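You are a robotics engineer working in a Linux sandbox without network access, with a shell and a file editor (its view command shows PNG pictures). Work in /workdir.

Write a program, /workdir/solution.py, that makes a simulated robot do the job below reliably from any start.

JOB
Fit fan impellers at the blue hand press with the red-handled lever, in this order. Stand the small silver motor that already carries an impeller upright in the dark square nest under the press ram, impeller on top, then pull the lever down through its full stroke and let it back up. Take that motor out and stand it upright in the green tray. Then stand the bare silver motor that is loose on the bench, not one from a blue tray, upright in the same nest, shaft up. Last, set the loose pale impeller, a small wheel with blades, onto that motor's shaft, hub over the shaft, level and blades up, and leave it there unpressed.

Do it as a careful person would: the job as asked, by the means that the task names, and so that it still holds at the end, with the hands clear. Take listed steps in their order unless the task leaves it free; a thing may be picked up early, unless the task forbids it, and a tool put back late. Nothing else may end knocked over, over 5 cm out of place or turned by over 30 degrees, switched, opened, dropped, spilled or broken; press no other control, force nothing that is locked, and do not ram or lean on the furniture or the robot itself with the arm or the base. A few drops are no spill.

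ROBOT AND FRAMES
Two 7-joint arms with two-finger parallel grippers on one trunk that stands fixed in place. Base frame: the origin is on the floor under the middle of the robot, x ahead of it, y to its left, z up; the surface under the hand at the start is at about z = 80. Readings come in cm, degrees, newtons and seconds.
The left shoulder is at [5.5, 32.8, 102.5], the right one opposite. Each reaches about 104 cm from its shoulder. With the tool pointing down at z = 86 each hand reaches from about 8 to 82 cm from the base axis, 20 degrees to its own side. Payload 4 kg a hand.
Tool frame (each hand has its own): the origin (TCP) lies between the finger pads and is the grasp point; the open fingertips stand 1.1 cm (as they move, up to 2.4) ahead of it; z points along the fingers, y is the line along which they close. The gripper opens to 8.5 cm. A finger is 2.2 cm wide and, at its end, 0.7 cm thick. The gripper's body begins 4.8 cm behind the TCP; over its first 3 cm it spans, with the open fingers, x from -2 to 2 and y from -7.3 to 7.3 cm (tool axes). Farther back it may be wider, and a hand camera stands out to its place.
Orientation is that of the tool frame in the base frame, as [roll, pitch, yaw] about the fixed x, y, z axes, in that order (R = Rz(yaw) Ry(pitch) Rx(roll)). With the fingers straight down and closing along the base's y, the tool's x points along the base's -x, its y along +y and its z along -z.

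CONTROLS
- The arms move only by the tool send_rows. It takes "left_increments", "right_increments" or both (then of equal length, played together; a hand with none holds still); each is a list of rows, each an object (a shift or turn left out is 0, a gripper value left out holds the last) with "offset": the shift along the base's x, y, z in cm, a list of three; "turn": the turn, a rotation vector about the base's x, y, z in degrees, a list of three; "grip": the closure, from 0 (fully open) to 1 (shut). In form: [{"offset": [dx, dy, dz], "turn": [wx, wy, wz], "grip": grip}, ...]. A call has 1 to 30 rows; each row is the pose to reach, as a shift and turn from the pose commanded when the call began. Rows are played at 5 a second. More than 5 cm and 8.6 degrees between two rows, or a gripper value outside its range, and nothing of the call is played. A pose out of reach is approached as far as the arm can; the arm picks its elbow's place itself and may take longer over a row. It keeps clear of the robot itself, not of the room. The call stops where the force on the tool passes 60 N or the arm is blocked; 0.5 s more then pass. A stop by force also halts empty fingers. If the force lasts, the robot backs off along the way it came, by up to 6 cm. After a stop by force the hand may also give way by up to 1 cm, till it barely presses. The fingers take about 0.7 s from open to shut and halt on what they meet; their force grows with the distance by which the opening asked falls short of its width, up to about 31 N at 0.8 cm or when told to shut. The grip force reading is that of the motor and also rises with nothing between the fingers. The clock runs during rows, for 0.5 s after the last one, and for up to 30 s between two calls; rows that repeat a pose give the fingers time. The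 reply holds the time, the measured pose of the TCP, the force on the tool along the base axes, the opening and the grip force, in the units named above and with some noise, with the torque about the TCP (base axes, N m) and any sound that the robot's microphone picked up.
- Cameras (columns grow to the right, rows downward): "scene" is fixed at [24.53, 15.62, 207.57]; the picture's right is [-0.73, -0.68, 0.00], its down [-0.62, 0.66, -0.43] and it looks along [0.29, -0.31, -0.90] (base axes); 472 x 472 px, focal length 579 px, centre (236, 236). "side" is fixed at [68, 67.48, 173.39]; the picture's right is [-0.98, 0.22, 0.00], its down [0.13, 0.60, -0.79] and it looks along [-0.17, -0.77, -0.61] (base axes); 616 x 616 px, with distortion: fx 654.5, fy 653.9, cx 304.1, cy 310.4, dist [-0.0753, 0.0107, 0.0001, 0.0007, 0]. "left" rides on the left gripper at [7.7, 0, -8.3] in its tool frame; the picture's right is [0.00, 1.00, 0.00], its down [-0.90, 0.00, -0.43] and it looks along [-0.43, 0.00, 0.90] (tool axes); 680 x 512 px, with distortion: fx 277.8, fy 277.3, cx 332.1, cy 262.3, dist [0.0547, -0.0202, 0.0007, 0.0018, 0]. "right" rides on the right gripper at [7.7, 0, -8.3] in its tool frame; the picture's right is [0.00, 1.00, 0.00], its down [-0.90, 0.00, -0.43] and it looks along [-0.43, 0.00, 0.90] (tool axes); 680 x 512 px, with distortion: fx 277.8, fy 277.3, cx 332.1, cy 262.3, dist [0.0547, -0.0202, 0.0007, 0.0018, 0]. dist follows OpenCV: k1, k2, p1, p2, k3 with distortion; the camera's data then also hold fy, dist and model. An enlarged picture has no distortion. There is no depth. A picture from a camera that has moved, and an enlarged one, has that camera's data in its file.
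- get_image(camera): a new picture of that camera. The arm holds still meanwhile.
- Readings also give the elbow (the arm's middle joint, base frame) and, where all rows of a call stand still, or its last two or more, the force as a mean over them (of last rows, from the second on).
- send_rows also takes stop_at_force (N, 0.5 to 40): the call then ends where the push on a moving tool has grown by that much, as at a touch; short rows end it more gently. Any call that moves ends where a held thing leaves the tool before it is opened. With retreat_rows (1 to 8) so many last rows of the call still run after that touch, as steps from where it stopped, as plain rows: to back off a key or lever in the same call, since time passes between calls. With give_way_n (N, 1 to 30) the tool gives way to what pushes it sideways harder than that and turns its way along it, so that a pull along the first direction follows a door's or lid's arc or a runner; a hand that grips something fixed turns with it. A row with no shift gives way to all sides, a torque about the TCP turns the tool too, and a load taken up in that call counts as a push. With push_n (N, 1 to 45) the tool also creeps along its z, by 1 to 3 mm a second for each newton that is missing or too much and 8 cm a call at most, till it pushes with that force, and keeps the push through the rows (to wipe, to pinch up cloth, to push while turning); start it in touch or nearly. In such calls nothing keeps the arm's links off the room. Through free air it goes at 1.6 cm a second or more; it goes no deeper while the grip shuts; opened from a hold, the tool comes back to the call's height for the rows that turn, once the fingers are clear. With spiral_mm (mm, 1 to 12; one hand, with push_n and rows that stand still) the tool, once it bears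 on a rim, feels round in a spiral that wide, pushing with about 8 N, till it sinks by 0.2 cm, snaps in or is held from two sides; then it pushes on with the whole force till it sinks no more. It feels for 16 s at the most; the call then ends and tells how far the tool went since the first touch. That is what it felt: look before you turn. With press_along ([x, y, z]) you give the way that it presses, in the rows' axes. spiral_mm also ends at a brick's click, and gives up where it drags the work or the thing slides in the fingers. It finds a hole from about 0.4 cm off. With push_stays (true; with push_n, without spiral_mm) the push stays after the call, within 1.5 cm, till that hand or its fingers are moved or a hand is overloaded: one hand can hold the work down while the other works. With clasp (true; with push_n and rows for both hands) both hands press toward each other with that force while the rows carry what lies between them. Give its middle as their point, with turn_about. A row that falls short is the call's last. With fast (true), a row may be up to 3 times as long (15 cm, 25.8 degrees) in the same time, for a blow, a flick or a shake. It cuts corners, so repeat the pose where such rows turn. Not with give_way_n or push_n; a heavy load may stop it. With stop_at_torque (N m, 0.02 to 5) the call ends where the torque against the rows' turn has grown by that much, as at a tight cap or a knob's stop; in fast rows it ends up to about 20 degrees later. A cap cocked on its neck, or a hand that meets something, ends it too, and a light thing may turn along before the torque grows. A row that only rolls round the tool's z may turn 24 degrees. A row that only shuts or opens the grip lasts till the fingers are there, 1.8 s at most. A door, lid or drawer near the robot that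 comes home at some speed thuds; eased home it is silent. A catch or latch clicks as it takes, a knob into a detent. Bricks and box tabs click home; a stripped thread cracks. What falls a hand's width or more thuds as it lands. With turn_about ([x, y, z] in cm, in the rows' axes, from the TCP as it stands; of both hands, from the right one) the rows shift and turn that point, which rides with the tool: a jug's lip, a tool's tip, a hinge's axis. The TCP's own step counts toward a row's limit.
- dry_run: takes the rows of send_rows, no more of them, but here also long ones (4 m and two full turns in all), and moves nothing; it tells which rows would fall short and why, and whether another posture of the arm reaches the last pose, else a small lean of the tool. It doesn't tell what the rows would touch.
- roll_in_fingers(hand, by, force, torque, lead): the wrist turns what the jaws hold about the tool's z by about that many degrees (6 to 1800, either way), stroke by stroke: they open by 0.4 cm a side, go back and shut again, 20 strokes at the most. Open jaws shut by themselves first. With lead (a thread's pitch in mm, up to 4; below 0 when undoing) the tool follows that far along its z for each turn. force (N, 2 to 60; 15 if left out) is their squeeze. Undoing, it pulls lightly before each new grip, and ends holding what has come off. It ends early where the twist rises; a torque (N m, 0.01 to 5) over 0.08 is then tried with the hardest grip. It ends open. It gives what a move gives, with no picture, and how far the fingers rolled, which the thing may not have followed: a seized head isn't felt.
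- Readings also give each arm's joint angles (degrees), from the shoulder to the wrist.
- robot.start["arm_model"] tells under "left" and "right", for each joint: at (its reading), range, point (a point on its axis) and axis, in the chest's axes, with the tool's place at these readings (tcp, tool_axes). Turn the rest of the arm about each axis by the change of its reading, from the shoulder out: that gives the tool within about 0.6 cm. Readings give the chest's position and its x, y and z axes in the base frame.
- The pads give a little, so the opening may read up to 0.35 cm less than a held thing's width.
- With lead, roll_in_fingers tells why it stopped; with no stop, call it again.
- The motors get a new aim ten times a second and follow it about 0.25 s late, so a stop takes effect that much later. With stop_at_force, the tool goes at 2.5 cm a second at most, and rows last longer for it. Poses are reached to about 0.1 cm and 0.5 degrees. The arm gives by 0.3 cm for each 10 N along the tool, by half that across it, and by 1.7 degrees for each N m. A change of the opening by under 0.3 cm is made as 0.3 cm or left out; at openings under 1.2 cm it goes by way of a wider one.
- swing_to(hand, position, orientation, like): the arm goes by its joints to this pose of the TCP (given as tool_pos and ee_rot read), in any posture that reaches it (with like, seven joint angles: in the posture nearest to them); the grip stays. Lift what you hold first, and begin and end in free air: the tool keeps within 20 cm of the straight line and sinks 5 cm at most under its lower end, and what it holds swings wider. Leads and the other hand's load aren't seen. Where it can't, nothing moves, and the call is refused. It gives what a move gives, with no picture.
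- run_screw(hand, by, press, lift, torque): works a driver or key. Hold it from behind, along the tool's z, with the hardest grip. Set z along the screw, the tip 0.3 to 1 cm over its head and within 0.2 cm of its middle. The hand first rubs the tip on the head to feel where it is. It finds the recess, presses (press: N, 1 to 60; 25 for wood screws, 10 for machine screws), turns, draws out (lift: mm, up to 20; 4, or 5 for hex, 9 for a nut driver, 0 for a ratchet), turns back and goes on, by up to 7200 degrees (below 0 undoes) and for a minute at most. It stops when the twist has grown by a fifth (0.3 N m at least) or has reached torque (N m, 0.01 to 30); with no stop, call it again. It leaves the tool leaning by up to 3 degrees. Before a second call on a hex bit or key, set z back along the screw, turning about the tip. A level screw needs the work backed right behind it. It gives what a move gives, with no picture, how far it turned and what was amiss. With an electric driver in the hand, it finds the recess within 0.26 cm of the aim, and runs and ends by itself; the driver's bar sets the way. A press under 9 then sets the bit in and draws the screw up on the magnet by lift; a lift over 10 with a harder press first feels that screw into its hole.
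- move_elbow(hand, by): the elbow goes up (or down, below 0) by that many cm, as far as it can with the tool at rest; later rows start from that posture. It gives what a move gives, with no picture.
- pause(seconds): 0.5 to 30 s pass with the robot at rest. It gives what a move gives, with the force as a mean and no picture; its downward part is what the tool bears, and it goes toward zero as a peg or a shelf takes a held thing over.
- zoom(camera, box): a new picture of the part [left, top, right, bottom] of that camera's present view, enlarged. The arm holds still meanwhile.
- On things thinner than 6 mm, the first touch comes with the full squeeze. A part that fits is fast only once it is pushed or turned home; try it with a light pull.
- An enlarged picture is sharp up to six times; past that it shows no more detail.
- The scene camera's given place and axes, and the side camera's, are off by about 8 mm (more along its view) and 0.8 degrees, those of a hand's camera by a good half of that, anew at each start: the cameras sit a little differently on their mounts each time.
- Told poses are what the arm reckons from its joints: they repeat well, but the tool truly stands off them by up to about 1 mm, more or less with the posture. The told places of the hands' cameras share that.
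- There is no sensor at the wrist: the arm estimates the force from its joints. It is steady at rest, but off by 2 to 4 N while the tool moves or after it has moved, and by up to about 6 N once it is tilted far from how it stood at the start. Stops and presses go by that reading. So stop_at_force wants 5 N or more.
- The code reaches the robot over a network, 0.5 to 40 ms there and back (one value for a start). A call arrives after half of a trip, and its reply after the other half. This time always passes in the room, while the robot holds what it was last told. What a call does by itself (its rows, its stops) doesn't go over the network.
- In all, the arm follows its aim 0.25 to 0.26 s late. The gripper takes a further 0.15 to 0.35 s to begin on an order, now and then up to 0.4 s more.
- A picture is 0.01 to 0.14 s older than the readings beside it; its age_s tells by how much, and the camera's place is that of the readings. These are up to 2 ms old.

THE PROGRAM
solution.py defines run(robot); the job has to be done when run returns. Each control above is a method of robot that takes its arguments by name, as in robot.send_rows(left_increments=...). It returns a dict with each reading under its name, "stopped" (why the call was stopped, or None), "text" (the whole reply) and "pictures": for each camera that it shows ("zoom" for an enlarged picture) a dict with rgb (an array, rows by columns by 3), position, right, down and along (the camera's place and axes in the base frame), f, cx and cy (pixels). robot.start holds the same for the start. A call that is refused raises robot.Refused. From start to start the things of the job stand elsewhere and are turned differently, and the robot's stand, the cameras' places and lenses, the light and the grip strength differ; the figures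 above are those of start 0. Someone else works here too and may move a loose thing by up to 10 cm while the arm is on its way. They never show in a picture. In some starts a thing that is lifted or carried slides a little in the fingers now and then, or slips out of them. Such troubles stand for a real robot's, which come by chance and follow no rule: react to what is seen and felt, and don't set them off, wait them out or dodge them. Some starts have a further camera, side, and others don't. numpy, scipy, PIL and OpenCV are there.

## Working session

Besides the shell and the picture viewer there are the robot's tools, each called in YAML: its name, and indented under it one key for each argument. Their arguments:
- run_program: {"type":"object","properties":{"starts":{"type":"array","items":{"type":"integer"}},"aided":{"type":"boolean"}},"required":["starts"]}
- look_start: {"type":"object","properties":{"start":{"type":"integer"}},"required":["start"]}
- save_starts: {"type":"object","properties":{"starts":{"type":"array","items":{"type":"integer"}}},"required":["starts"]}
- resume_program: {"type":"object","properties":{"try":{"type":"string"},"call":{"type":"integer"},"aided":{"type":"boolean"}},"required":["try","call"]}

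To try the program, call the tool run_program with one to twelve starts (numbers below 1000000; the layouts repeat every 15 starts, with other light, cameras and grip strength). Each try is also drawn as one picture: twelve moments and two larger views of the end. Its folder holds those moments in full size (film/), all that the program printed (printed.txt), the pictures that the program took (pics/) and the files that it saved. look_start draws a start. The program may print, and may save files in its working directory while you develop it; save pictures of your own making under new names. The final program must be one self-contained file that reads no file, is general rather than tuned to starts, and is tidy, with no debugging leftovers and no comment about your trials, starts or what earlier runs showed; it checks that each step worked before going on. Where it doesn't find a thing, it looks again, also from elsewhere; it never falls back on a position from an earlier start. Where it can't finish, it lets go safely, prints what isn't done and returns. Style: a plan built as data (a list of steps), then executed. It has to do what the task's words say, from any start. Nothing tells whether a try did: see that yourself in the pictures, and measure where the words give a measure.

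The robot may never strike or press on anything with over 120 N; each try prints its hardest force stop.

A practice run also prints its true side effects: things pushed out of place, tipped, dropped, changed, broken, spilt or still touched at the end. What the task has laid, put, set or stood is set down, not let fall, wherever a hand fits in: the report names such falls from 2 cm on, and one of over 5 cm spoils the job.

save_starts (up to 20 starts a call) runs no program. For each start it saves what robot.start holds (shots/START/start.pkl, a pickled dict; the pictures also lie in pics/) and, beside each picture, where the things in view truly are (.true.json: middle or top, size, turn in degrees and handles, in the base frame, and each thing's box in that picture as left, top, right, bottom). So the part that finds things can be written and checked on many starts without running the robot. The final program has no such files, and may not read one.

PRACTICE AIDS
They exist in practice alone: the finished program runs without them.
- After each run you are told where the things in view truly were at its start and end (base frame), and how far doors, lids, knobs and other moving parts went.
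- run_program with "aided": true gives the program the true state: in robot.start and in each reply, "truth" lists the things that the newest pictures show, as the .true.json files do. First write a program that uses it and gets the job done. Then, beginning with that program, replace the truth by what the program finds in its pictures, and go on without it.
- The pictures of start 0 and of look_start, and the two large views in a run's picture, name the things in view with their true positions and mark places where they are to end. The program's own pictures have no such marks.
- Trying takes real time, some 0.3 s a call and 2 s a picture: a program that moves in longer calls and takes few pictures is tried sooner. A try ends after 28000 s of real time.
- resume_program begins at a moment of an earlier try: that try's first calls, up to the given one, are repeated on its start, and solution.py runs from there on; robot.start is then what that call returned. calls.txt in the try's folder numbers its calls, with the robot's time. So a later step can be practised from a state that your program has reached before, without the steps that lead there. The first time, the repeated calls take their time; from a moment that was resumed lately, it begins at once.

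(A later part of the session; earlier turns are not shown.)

View /workdir/v/t.png

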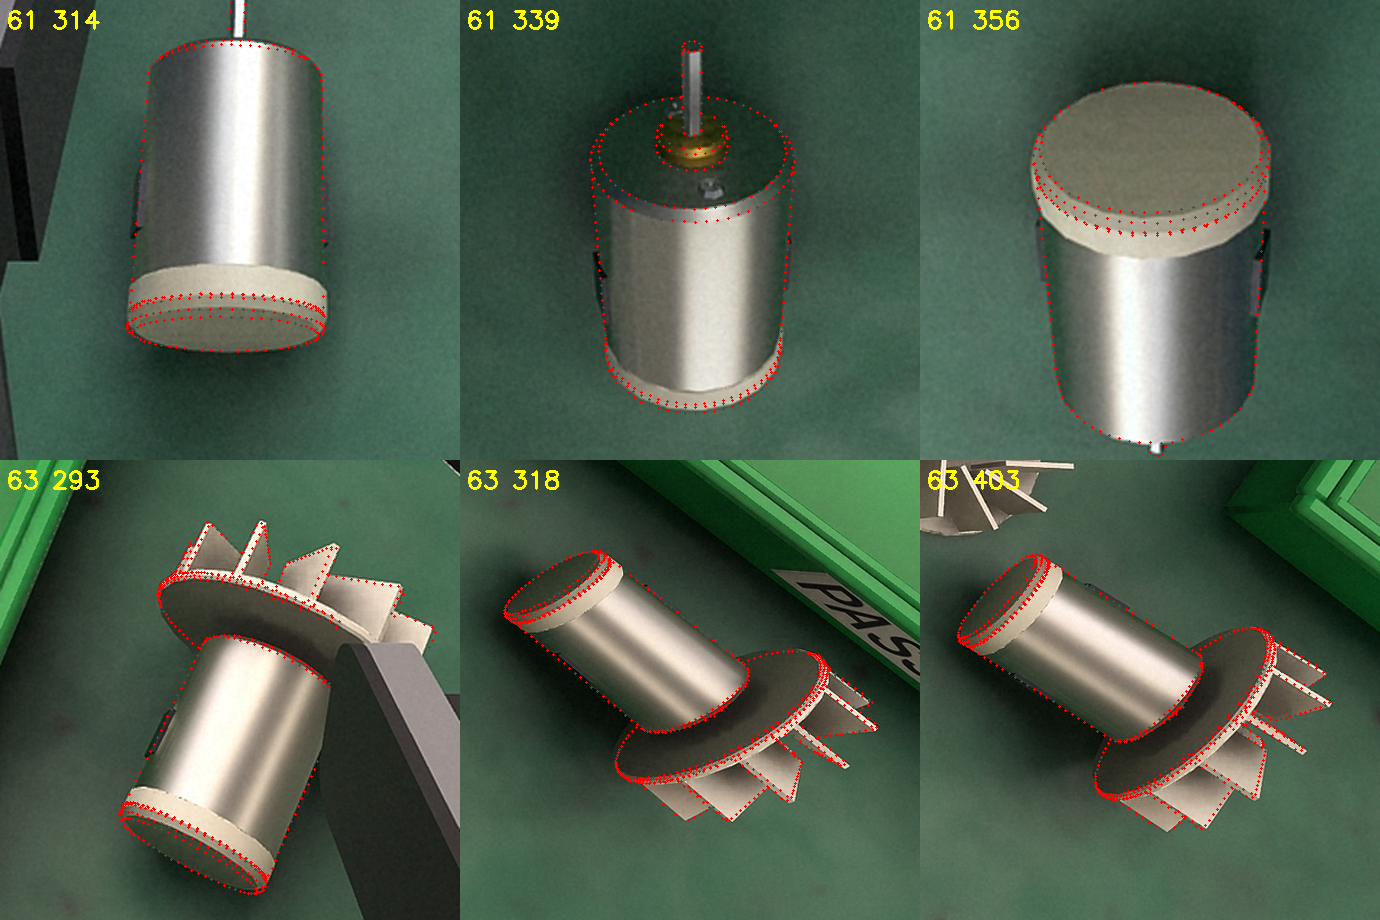

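```bash
cd /workdir && ls && wc -l src/*.py && cat mk.sh mkm.sh && cat src/p0_head.py src/p1_arm.py
```

```text
dev
mk.sh
mk_aided.sh
mkm.sh
mont.py
pics
runs
shots
solution.py
src
start0
summ.py
tile.py
v
  101 src/p0_head.py
  156 src/p1_arm.py
  118 src/p2_parts.py
  218 src/p3a_fit.py
   90 src/p3b_models.py
  235 src/p3c_scene.py
  113 src/p4_plan.py
  581 src/p5_job.py
 1612 total
cat src/p0_head.py src/p1_arm.py src/p2_parts.py src/p3a_fit.py src/p3b_models.py src/p3c_scene.py src/p4_plan.py src/p5_job.py dev/log.py $1 > solution.py
echo "MISHAP_KINDS = $1" > /tmp/kinds.py; sh mk.sh "/tmp/kinds.py dev/mishap.py"; python -c "import solution"
"""Fit fan impellers at the hand press.

The left arm does the work with its fingers nearly level, so that the hand fits under the press
head; the right arm stands aside. Things are found by colour and then measured by fitting their
edges. Lengths are in cm, angles in degrees and forces in N, all in the base frame.
"""
from collections.abc import Callable
from dataclasses import dataclass
from functools import cache, cached_property
from itertools import chain

import cv2
import numpy as np
from scipy import ndimage, optimize, spatial
from scipy.spatial.transform import Rotation

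UP = np.array([0.0, 0.0, 1.0])


class Trouble(Exception):
    """Something did not go as planned; the step may be tried again after a new look."""


def unit(vector):
    return vector / np.linalg.norm(vector, axis=-1, keepdims=True)


def turn(vector):
    """Rotation matrix of a rotation vector."""
    return Rotation.from_rotvec(vector, degrees=True).as_matrix()


def turn_between(first, second):
    """Rotation vector that takes the first set of axes to the second."""
    return Rotation.from_matrix(second @ first.T).as_rotvec(degrees=True)


def heading(yaw):
    return np.array([np.cos(np.radians(yaw)), np.sin(np.radians(yaw)), 0.0])


def pointing(yaw, tilt):
    """The direction that is raised by tilt from straight down, toward the heading."""
    yaw, tilt = np.broadcast_arrays(np.radians(yaw), np.radians(tilt))
    return np.stack([np.sin(tilt) * np.cos(yaw), np.sin(tilt) * np.sin(yaw), -np.cos(tilt)], -1)


def tool_axes(yaw, tilt):
    """The tool's axes with the fingers pointing that way and the camera on top."""
    x, z = pointing(yaw, tilt + 90), pointing(yaw, tilt)
    return np.column_stack([x, np.cross(z, x), z])


def spaced(low, high, step):
    """Even steps of at most that size, both ends included."""
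    return np.linspace(low, high, int(np.ceil(abs(high - low) / step - 1e-9)) + 1)


def grid(*axes):
    """Every combination of the values, one to a row."""
    return np.stack(np.meshgrid(*axes, indexing="ij"), -1).reshape(-1, len(axes)).astype(float)


def ring(radius, height, count):
    angle = np.linspace(0, 2 * np.pi, count, endpoint=False)
    return np.column_stack([radius * np.cos(angle), radius * np.sin(angle), np.full(count, height)])


@dataclass
class Pose:
    """Where a thing is: its origin (a part's foot, the nest's floor, under the tray's middle) and axes."""
    at: np.ndarray
    axes: np.ndarray

    def place(self, points):
        return self.at + np.asarray(points, float) @ self.axes.T

    def local(self, points):
        return (points - self.at) @ self.axes

    def carry(self, other):
        """The pose that is given in this one's frame."""
        return Pose(self.place(other.at), self.axes @ other.axes)

    def relative(self, other):
        """The other pose in this one's frame."""
        return Pose(self.local(other.at), self.axes.T @ other.axes)

    @property
    def yaw(self):
        return np.degrees(np.arctan2(self.axes[1, 0], self.axes[0, 0]))

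    @property
    def lean(self):
        return np.degrees(np.arccos(np.clip(self.axes[2, 2], -1, 1)))


def standing(at, yaw=0.0):
    return Pose(np.array(at, float), turn(yaw * UP))


# ---------------------------------------------------------------------------------------- the arm

FULL_OPENING = 8.5
STEEP = 45  # a hand tilted by less than this works from above
UPPER_ARM, FOREARM, WRIST_TO_TCP = 42.1, 31.4, 31.0


class Arm:
    """One arm: moves that are checked against the readings, and its kinematics."""

    def __init__(self, robot, side):
        self.robot, self.side, self.reply = robot, side, robot.start
        model = robot.start["arm_model"][side]
        chest, origin = np.array(robot.start["chest axes"]).T, np.array(robot.start["chest position"])
        self.model_angles, self.limits = np.array(model["at"]), np.array(model["range"])
        self.model_points = np.array(model["point"]) @ chest.T + origin
        self.model_axes = unit(np.array(model["axis"]) @ chest.T)
        self.model_tool = chest @ model["tcp"] + origin, chest @ np.array(model["tool_axes"]).T
        self.shoulder = self.model_points[1]

    def reading(self, name):
        return np.array(self.reply[f"{self.side}_{name}"], float)

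    @property
    def position(self):
        return self.reading("tool_pos")

    @property
    def axes(self):
        return Rotation.from_euler("xyz", self.reading("ee_rot"), degrees=True).as_matrix()

    @property
    def pose(self):
        return Pose(self.position, self.axes)

    @property
    def yaw(self):
        """The hand's heading, counted from the direction in which the arm reaches out."""
        closing, line = self.axes[:, 1], self.position - self.shoulder
        outward = np.degrees(np.arctan2(line[1], line[0]))
        return outward + (np.degrees(np.arctan2(closing[0], -closing[1])) - outward + 180) % 360 - 180

    @property
    def tilt(self):
        return np.degrees(np.arctan2(self.axes[2, 0], -self.axes[2, 2]))

    @property
    def opening(self):
        return float(self.reading("grip_width"))

    def forward(self, angles):
        """Position and axes of the tool at these joint angles."""
        axes, shift = np.eye(3), np.zeros(3)
        for point, axis, angle in zip(self.model_points, self.model_axes, angles - self.model_angles):
            joint = turn(axis * angle)
            shift, axes = shift + axes @ (point - joint @ point), axes @ joint
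        return axes @ self.model_tool[0] + shift, axes @ self.model_tool[1]

    def posture(self, pose, tilt):
        """Joint angles for a pose, elbow on top; the wrist bends down for a steep hand, else up."""
        position, axes = pose[:3], tool_axes(pose[3], tilt)

        def error(angles):
            reached, reached_axes = self.forward(angles)
            return np.r_[reached - position, 0.5 * turn_between(reached_axes, axes), 0.1 * angles[2]]

        wrist = position - WRIST_TO_TCP * axes[:, 2] - self.shoulder
        guess = [-np.degrees(np.arctan2(wrist[1], wrist[0])), 40, 0, 100, 0, 60 if tilt < STEEP else -60, 0]
        result = optimize.least_squares(error, guess, bounds=(self.limits[:, 0] + 4, self.limits[:, 1] - 4))
        if result.cost > 0.01:
            raise Trouble("no posture reaches the pose")
        return result.x

    def elbow_on_top(self, wrists):
        """The highest elbow for these wrist places, where all joints have the most room."""
        line = wrists - self.shoulder
        span = np.linalg.norm(line, axis=-1, keepdims=True)
        line = line / span
        along = (UPPER_ARM ** 2 - FOREARM ** 2 + span ** 2) / (2 * span)
        across = np.sqrt(np.maximum(UPPER_ARM ** 2 - along ** 2, 0))
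        return self.shoulder + along * line + across * unit(UP - line[..., 2:] * line)

    def slack(self, positions, yaw, tilt):
        """About how many cm these tool poses keep from the arm's limits and from a straight wrist."""
        wrists = positions - WRIST_TO_TCP * pointing(yaw, tilt)
        line = wrists - self.shoulder
        span = np.linalg.norm(line, axis=-1)
        forearm = unit(wrists - self.elbow_on_top(wrists))
        bend = np.degrees(np.arccos(np.clip(np.sum(forearm * pointing(yaw, tilt), -1), -1, 1)))
        twist = np.abs(yaw - np.degrees(np.arctan2(line[..., 1], line[..., 0])))
        return np.minimum.reduce([span - 27, 70.5 - span, wrists[..., 0] - 19,
                                  (bend - 13) / 2, (105 - bend) / 2, (140 - twist) / 4])

    def swing(self, angles):
        """Go along the straight line in joint space, in hops short enough to be predictable."""
        start = self.reading("joint angles")
        for part in spaced(0, 1, 36 / max(np.abs(angles - start).max(), 36))[1:]:
            like = start + part * (angles - start)
            position, axes = self.forward(like)
            orientation = Rotation.from_matrix(axes).as_euler("xyz", degrees=True)
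            self.reply = self.robot.swing_to(hand=self.side, position=position.tolist(),
                                             orientation=orientation.tolist(), like=like.tolist())
            if self.reply["stopped"]:
                raise Trouble(f"the {self.side} arm was stopped: {self.reply['stopped']}")

    def raise_elbow(self):
        top = self.elbow_on_top(self.position - WRIST_TO_TCP * self.axes[:, 2])
        sunk = top[2] - self.reading("elbow")[2]
        if sunk > 3:
            self.reply = self.robot.move_elbow(hand=self.side, by=float(sunk - 0.5))

    def send(self, poses, origin=None, **options):
        """One call of rows; origin is the commanded pose, where a load bends the arm off it."""
        position, axes = origin or (self.position, self.axes)
        rows = [{"offset": (p - position).tolist(), "turn": turn_between(axes, a).tolist()} for p, a in poses]
        self.reply = self.robot.send_rows(**{f"{self.side}_increments": rows}, **options)
        for line in self.reply["text"].split("\n"):
            if "heard" in line or "out of reach" in line:
                log(">>", line[:150])
        return self.reply["stopped"]

    def follow(self, waypoints, step):
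        """Go through the waypoints in free air, at most step cm to a row."""
        poses = [(self.position, self.axes)]
        for position, axes in waypoints:
            last, last_axes = poses[-1]
            rotation = turn_between(last_axes, axes)
            rows = max(np.linalg.norm(position - last) / step, np.linalg.norm(rotation) / min(3 * step, 7), 1)
            poses += [(last + t * (position - last), turn(t * rotation) @ last_axes)
                      for t in spaced(0, 1, 1 / rows)[1:]]
        for first in range(1, len(poses), 30):
            if first > 1:
                self.raise_elbow()
            part = poses[first:first + 30]
            if self.send(part):
                log("STOP", self.reply["stopped"], first, self.position, self.opening)
                raise Trouble(f"the arm was stopped: {self.reply['stopped']}")
            if np.linalg.norm(self.position - part[-1][0]) > 0.7:
                raise Trouble("the arm fell short of its aim")

    def shift(self, offset, step=2.0):
        self.follow([(self.position + offset, self.axes)], step)

    def settle(self):
        self.reply = self.robot.pause(seconds=0.5)

    def lower_to_touch(self, depth, aside=0.0):
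        """Sink slowly until the held thing bears on something; tells whether it did."""
        rows = [(self.position + aside - d * UP, self.axes) for d in spaced(0, depth, max(0.1, depth / 29))[1:]]
        return bool(self.send(rows, stop_at_force=5))

    def set_opening(self, width):
        rows = [{"grip": float(np.clip(1 - width / FULL_OPENING, 0, 1))}]
        self.reply = self.robot.send_rows(**{f"{self.side}_increments": rows})
```

```bash
cd /workdir && cat src/p2_parts.py src/p3a_fit.py
```

```text
# -------------------------------------------------------------------------------------- the parts

def pad_tip(opening):
    """How far the fingertips stand ahead of the TCP; they swing forward as they close."""
    return np.sqrt(32.5 - (opening / 2 - 0.6) ** 2) - 3.28


@dataclass(frozen=True)
class Grip:
    """How a part is taken: the hand's tilt, the TCP's place from the part's foot, the openings."""
    tilt: float
    back: float
    up: float
    opening: float
    width: float
    blind: bool = False  # whether the part cannot be measured in the shut fingers
    turn: float | None = None  # the hand's heading from the part's, where that matters

    def tool(self, spots):
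        """Hand poses (x, y, z, yaw) for a part whose foot and approach are given in the same form."""
        spots = np.asarray(spots, float)
        yaw = np.radians(spots[..., 3])
        return spots + np.stack([-self.back * np.cos(yaw), -self.back * np.sin(yaw), self.up + 0 * yaw, 0 * yaw], -1)

    def approach(self, yaw):
        """The hand's heading for a part that has this one."""
        return (yaw + (self.turn or 0) + 210) % 360 - 210


@dataclass(frozen=True, eq=False)
class Kind:
    """A loose part: its bulk as cylinders (radius, bottom, top), its impeller's height, its grips."""
    name: str
    bulk: tuple
    wheel: float | None
    grips: tuple

    @property
    def upright(self):
        return self


@dataclass(frozen=True, eq=False)
class Fallen(Kind):
    """A part that has fallen over, from the ground under its middle. Its first grip can turn it up."""
    rest: Pose  # the frame of the upright part
    raised: Kind  # what it is once the hand has turned up
    raised_grip: Grip

    @property
    def upright(self):
        return self.raised.upright


def lying(part, rise, handles, raised_grip):
    """A part on its side, its top along x and rising by that angle; handles are (turn, height, width)."""
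    radius, length, level = part.bulk[0][0], part.bulk[-1][2], np.cos(np.radians(rise))
    rest = Pose(level * np.array([-length / 2, 0, radius]), turn([0, 90 - rise, 0]))
    x, _, z = rest.place([-raised_grip.back, 0, raised_grip.up])
    grips = [Grip(raised_grip.tilt - 90 + rise, -x, z, raised_grip.width + 1.8, raised_grip.width, True, 0)]
    for tilt in (66, 25, 0):
        ahead, _, down = pointing(0, tilt) * [1, 1, -1]
        for side, height, width in handles:
            (x, _, z), tip = rest.place([0, 0, height]), pad_tip(width)
            back = (tip - 1.15) * ahead - x * heading(side)[0]
            up = max(z + (tip - 1.15) * down, tip * down + 1.1 * ahead + 0.2)
            grips.append(Grip(tilt, back, up, width + 1.8, width, True, side))
    widest = part.bulk[-1][0]
    bulk = ((np.hypot(length / 2, widest), 0, 2 * widest),)
    return Fallen(f"fallen {part.name}", bulk, part.wheel, tuple(grips), rest, part, raised_grip)


MOTOR_RADIUS, MOTOR_BODY, SHAFT_TIP = 1.4, 3.8, 5.3
WHEEL_RADIUS, WHEEL_HEIGHT, BLADE_PITCH = 2.6, 1.55, 360 / 11
BY_THE_BODY = Grip(tilt=70, back=1.35, up=2.7, opening=6.4, width=2.8)
LOW_ON_THE_BODY = Grip(tilt=64, back=1.45, up=2.3, opening=6.4, width=2.8)

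FITTED = Kind("motor with the loose impeller", ((MOTOR_RADIUS, 0, 4.7), (WHEEL_RADIUS, 4.7, 6.3)), 4.7,
              (BY_THE_BODY, Grip(tilt=70, back=0.7, up=5.7, opening=6.6, width=5.2)))
PRESSED = Kind("pressed motor", ((MOTOR_RADIUS, 0, 4.2), (WHEEL_RADIUS, 4.2, 5.8)), 4.2,
               (Grip(tilt=70, back=0.7, up=5.0, opening=6.6, width=5.2), BY_THE_BODY))
BARE = Kind("bare motor", ((MOTOR_RADIUS, 0, SHAFT_TIP),), None,
            (Grip(tilt=70, back=1.1, up=2.75, opening=5.4, width=2.8),
             Grip(tilt=70, back=1.2, up=5.95, opening=3.6, width=0.3, blind=True)))
WHEEL = Kind("impeller", ((WHEEL_RADIUS, 0, WHEEL_HEIGHT),), 0.0,
             (Grip(tilt=66, back=0.7, up=2.05, opening=6.8, width=5.2),
              Grip(tilt=0, back=0.0, up=2.5, opening=6.6, width=5.2),
              Grip(tilt=25, back=0.3, up=2.6, opening=6.6, width=5.2)))

# The motor with the loose impeller is never taken by its ends: the fingers would press the impeller on.
WHEEL_ON_EDGE = lying(WHEEL, 0, [(0, 0.3, 5.2), (180, 0.6, 5.2), (90, 0.8, 1.55), (-90, 0.8, 1.55)], WHEEL.grips[0])
FALLEN = (lying(FITTED, 14.4, [(0, 1.9, 2.8), (180, 5.0, 5.2)], LOW_ON_THE_BODY),
          lying(PRESSED, 16, [(0, 1.8, 2.8), (180, 4.5, 5.2), (90, 2.9, 6.0), (-90, 2.9, 6.0)], LOW_ON_THE_BODY),
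          lying(BARE, 0, [(0, 2.0, 2.8), (180, 2.0, 2.8), (90, 2.6, 5.3), (-90, 2.6, 5.3)], LOW_ON_THE_BODY),
          WHEEL_ON_EDGE,
          Fallen("overturned impeller", WHEEL.bulk, 0.0, (Grip(-24, -0.4, 2.45, 6.8, 5.2, True), *WHEEL.grips),
                 Pose(WHEEL_HEIGHT * UP, turn([0, 180, 0])), WHEEL_ON_EDGE, Grip(66, 1.7, 3.0, 6.8, 5.2, True, 0)))

# The press, from the middle of the nest's floor: x toward its column, y to the left.
NEST_HEIGHT, NEST_HALF, NEST_OUTER, NEST_RIM = 3.8, 2.13, 2.65, 0.5
PLATE = (-6.1, 14.85, -8.0, 8.0, -0.8)  # front, back, right, left, top
PRESS_STANDING = (PLATE, (6.5, 15.0, -3.7, 3.7, 40.0))
PRESS_HANGING = ((-1.5, 1.5, -1.5, 1.5, 11.3), (-3.2, 12.0, -3.7, 3.7, 16.5), (0.5, 12.0, -8.0, 0.0, 18.5))
LEVER_PIVOT, LEVER_REST, LEVER_STROKE, LEVER_GRIP = np.array([3.0, -6.0, 21.1]), 72.9, 100.0, 20.5

TRAY_HALF, TRAY_WALL, TRAY_HEIGHT, TRAY_FLOOR = np.array([12.4, 8.9]), 0.8, 2.9, 0.4


def rectangle(front, back, right, left, height=0.0):
    return np.array([[front, right, height], [back, right, height], [back, left, height], [front, left, height]])


def tray_walls(height):
    (x, y), wall = TRAY_HALF, TRAY_WALL
    return [rectangle(*wall_box, height) for wall_box in
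            ((-x, x, -y, wall - y), (-x, x, y - wall, y), (-x, wall - x, -y, y), (x - wall, x, -y, y))]


# ------------------------------------------------------------------------------ pictures and fits

CELL = 0.25
MAP_CORNER, MAP_SHAPE = np.array([-10.0, -80.0]), (480, 720)
MAP_POINTS = np.dstack([MAP_CORNER + CELL * np.dstack(np.indices(MAP_SHAPE)), np.zeros(MAP_SHAPE)])


def cell_of(point):
    return tuple(np.clip(np.round((point[:2] - MAP_CORNER) / CELL), 0, np.subtract(MAP_SHAPE, 1)).astype(int))


def draw(chart, points, value, corner=MAP_CORNER):
    """Fill the outline of the points, seen from above, on a map."""
    cells = np.round(16 * (points[:, :2] - corner) / CELL).astype(np.int32)
    return cv2.fillConvexPoly(chart, cv2.convexHull(cells[:, ::-1].copy()), float(value), shift=4)


def disc(radius):
    return cv2.getStructuringElement(cv2.MORPH_ELLIPSE, (2 * round(radius / CELL) + 1,) * 2)


def ramp(value, low, high):
    return np.clip((value - low) / (high - low), 0, 1)


class Picture:
    """A picture from a camera at a known pose; hand is the gripper in it, as a model and its pose."""

    def __init__(self, data, camera, hand=()):
        self.camera, self.hand = camera, list(hand)
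        self.focal = np.array([data["f"], data.get("fy", data["f"])])
        self.centre = np.array([data["cx"], data["cy"]]) - 0.5
        self.distortion = np.array(data.get("dist", [0.0] * 5))
        self.rgb = cv2.GaussianBlur(np.asarray(data["rgb"], np.float32), (0, 0), 0.8)
        self.size = np.array(self.rgb.shape[1::-1])

    def project(self, points):
        """Pixels of points; far outside the picture for points that are not well in front."""
        x, y, z = np.moveaxis(self.camera.local(points), -1, 0)
        front = z > 0.45 * np.hypot(x, y)
        x, y = x / np.where(front, z, 1e9), y / np.where(front, z, 1e9)
        k1, k2, p1, p2, k3 = self.distortion
        r2 = x * x + y * y
        gain = 1 + r2 * (k1 + r2 * (k2 + r2 * k3)) + 2 * (p1 * y + p2 * x)
        pixels = np.stack([x * gain + p2 * r2, y * gain + p1 * r2], -1) * self.focal + self.centre
        return np.where(front[..., None], pixels, -1e4)

    def inside(self, pixels):
        return np.all((pixels > 3) & (pixels < self.size - 4), -1)

    @staticmethod
    def sample(image, pixels, **border):
        return cv2.remap(image, pixels.astype(np.float32), None, cv2.INTER_LINEAR, **border)

    @cached_property
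    def colours(self):
        """How much each pixel looks like bench or tray, like the tray, like the press and like a part."""
        red, green, blue = np.moveaxis(np.log(self.rgb + 4), -1, 0)
        greenness, blueness = green - (red + blue) / 2, blue - red
        greenish = ramp(greenness, 0.11, 0.19) * ramp(blueness, -0.5, -0.3)
        grey = ramp(np.abs(greenness), 0.19, 0.11) * ramp(np.abs(blueness), 0.55, 0.35)
        return {"green": greenish, "tray": greenish * ramp(greenness, 0.42, 0.54),
                "blue": (1 - greenish) * ramp(blueness, 0.35, 0.55), "pale": grey * ramp(green, 4.1, 4.4),
                "blueness": blueness}

    def uncovered(self, things):
        """Which pixels show none of these things, each a model and its pose."""
        columns, rows = self.size // 4
        pixels = 4 * grid(range(rows), range(columns))[:, ::-1] + 1.5
        rays = cv2.undistortPoints((pixels - self.centre) / self.focal, np.eye(3), self.distortion)[:, 0]
        far = self.camera.place(100 * np.column_stack([rays, np.ones(len(rays))]))
        covered = np.zeros(len(far), bool)
        for model, pose in things:
            covered |= model.hides(pose.local(far), pose.local(self.camera.at))
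        clear = cv2.erode(np.float32(~covered).reshape(rows, columns), None)
        return cv2.resize(clear, tuple(self.size))

    @cached_property
    def past_hand(self):
        return self.uncovered(self.hand)

    def chart(self, image, height):
        """An image of the picture's size, laid onto the map of a level plane; 0 where nothing is seen."""
        return self.sample(image, self.project(MAP_POINTS + height * UP))

    def edges_across(self, pixels, normals, reach):
        """Offsets and strengths (0 to 1) of the edges that cross each normal within reach."""
        offsets = np.arange(-reach - 2, reach + 3)
        lines = pixels[:, None] + offsets[:, None] * normals[:, None]
        along = normals[:, None, ::-1] * [1, -1]
        profiles = sum(self.sample(self.rgb, lines + side * along, borderMode=cv2.BORDER_REPLICATE)
                       for side in (-2, 0, 2)) / 3
        slope = np.linalg.norm(profiles[:, 2:] - profiles[:, :-2], axis=-1)
        before, at, after = slope[:, :-2], slope[:, 1:-1], slope[:, 2:]
        peak = (at > before) & (at >= after)
        shift = np.where(peak, 0.5 * (after - before) / np.maximum(2 * at - before - after, 1e-9), 0)
        contrast = at / (profiles[:, 2:-2].mean(-1) + 25)
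        return offsets[2:-2] + shift, peak * contrast ** 2 / (contrast ** 2 + 0.07 ** 2)


class Model:
    """A thing as convex solids, each given by its corners, with sample points along their edges."""

    def __init__(self, solids, spacing):
        self.planes, samples = [], []
        for corners in solids:
            hull = spatial.ConvexHull(corners)
            self.planes.append(np.unique(hull.equations.round(6), axis=0))
            normals = hull.equations[:, :3]
            for face, corner in np.ndindex(hull.simplices.shape):
                other = hull.neighbors[face, corner]
                if other > face and normals[face] @ normals[other] < 0.9999:
                    first, last = corners[np.delete(hull.simplices[face], corner)]
                    count = round(np.linalg.norm(last - first) / spacing)
                    samples += [(first + t * (last - first), unit(last - first), normals[face], normals[other])
                                for t in (np.arange(count) + 0.5) / max(count, 1)]
        self.points, self.tangents, *self.faces = np.swapaxes(samples, 0, 1)

    def hides(self, points, eye):
        """Which points lie behind the solids, all in the model's frame."""
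        hidden = np.zeros(len(points), bool)
        for planes in self.planes:
            depth = points @ planes[:, :3].T + planes[:, 3] + 0.01
            rate = (eye - points) @ planes[:, :3].T + 1e-12
            enter = np.where(rate < 0, -depth / rate, 0).max(1)
            hidden |= enter < np.where(rate > 0, -depth / rate, 1).min(1)
        return hidden

    def visible(self, pose, picture, others):
        """Points and tangents of the outline and of the sharp edges that the picture can show."""
        eye = pose.local(picture.camera.at)
        first, second = (np.sum(normal * (eye - self.points), 1) > 0 for normal in self.faces)
        sharp = np.sum(self.faces[0] * self.faces[1], 1) < 0.78
        chosen = np.flatnonzero(((first != second) | first & sharp)
                                & picture.inside(picture.project(pose.place(self.points))))
        for model, at in [(self, pose), *picture.hand, *others]:
            chosen = chosen[~model.hides(at.local(pose.place(self.points[chosen])), at.local(picture.camera.at))]
        return pose.place(self.points[chosen]), self.tangents[chosen] @ pose.axes.T


def fit(model, pose, pictures, freedom, reach, others=()):
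    """Move a model until its edges lie on those in the pictures; gives the pose and the share that do.

    freedom is how far the first pose may be off (three shifts, three turns; 0 holds one fixed),
    reach how many cm away an edge is looked for at first, and others are things that may hide it.
    """
    freedom = np.array(freedom) * [1, 1, 1, *[np.radians(1)] * 3]
    pivot, total, share = model.points.mean(0), np.zeros(6), 0.0
    for near in (reach, reach / 2.5, reach / 6, 0):
        terms = []
        for picture in pictures:
            points, tangents = model.visible(pose, picture, others)
            if len(points) < 8:
                continue
            pixels = picture.project(points)
            rates = np.stack([picture.project(points + 0.01 * way) - pixels for way in np.eye(3)], -1) / 0.01
            normals = unit(np.einsum("nij,nj->ni", rates, tangents)[:, ::-1] * [1, -1])
            pull = np.einsum("ni,nij->nj", normals, rates)
            spread = max(near * np.median(np.linalg.norm(pull, axis=1)) / 2, 1.5)
            jacobian = np.hstack([pull, np.cross(points - pose.place(pivot), pull)]) * freedom
            terms.append((jacobian, spread, *picture.edges_across(pixels, normals, int(2.5 * spread) + 2)))
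        if not terms:
            return pose, 0.0
        step = np.zeros(6)
        for narrowing in np.geomspace(1, 0.5, 7):
            matrix, vector, matched = np.eye(6), -total, []
            for jacobian, spread, offsets, strengths in terms:
                sigma = spread * narrowing
                votes = strengths * np.exp(-0.5 * ((offsets - (jacobian @ step)[:, None]) / sigma) ** 2)
                weights = 1 / (votes.sum(1) + 0.15) / sigma ** 2
                matrix += jacobian.T @ (jacobian * (weights * votes.sum(1))[:, None])
                vector += jacobian.T @ (weights * np.sum(votes * offsets, 1))
                matched.append(votes.max(1))
            step = np.linalg.solve(matrix, vector)
        total, share = total + step, np.concatenate(matched).mean()
        rotation, middle = turn(np.degrees(step * freedom)[3:]), pose.place(pivot)
        pose = Pose(middle + (step * freedom)[:3] + rotation @ (pose.at - middle), rotation @ pose.axes)
    return pose, share


def share_of(fitted):
    return fitted[1]


def overlays(points, picture, near, others):
    """For each heading, the pose close to a place in which a thing's points best cover what stands out
    from the bench, the press and the other things; best first."""
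    strange = np.clip(1 - picture.colours["green"] - picture.colours["blue"], 0, 1) * picture.uncovered(others)
    strange = 0.6 + (strange - 0.6) * picture.past_hand
    points, shifts = points[::len(points) // 150], grid(spaced(-3, 3, 0.25), spaced(-3, 3, 0.25), [0])
    rated = []
    for yaw in spaced(0, 350, 10):
        cover = picture.sample(strange, picture.project(standing(near, yaw).place(points) + shifts[:, None])).mean(1)
        rated.append((standing(near + shifts[cover.argmax()], yaw), cover.max()))
    return [pose for pose, _ in sorted(rated, key=share_of, reverse=True)]


def match(pictures, colour, height, pattern, yaws=(0.0,), others=()):
    """Maps of how well a pattern fits a colour at that height (1 at best), and at which yaw.

    The pattern is a list of outlines drawn one over the other, each with the weight of its field:
    above 0 where the colour should be, below 0 where it should not. What shows one of the other
    things does not count as that colour.
    """
    votes = sum(each.chart(np.dstack([2 * each.colours[colour] * each.uncovered(others) - 1, np.ones_like(each.past_hand)])
                           * each.past_hand[..., None], height) for each in pictures)
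    chart = votes[..., 0] / np.maximum(votes[..., 1], 1)
    half = round(max(np.linalg.norm(outline, axis=1).max() for outline, _ in pattern) / CELL)
    scores = []
    for yaw in yaws:
        fields = np.full((2 * half + 1,) * 2, -1, np.float32)
        for number, (outline, _) in enumerate(pattern):
            draw(fields, outline @ turn(yaw * UP).T, number, corner=-half * CELL)
        kernel = sum(weight * (fields == number) / np.sum(fields == number) for number, (_, weight) in enumerate(pattern))
        scores.append(cv2.filter2D(chart, -1, kernel, borderType=cv2.BORDER_CONSTANT))
    return np.max(scores, axis=0), np.array(yaws)[np.argmax(scores, axis=0)]
```

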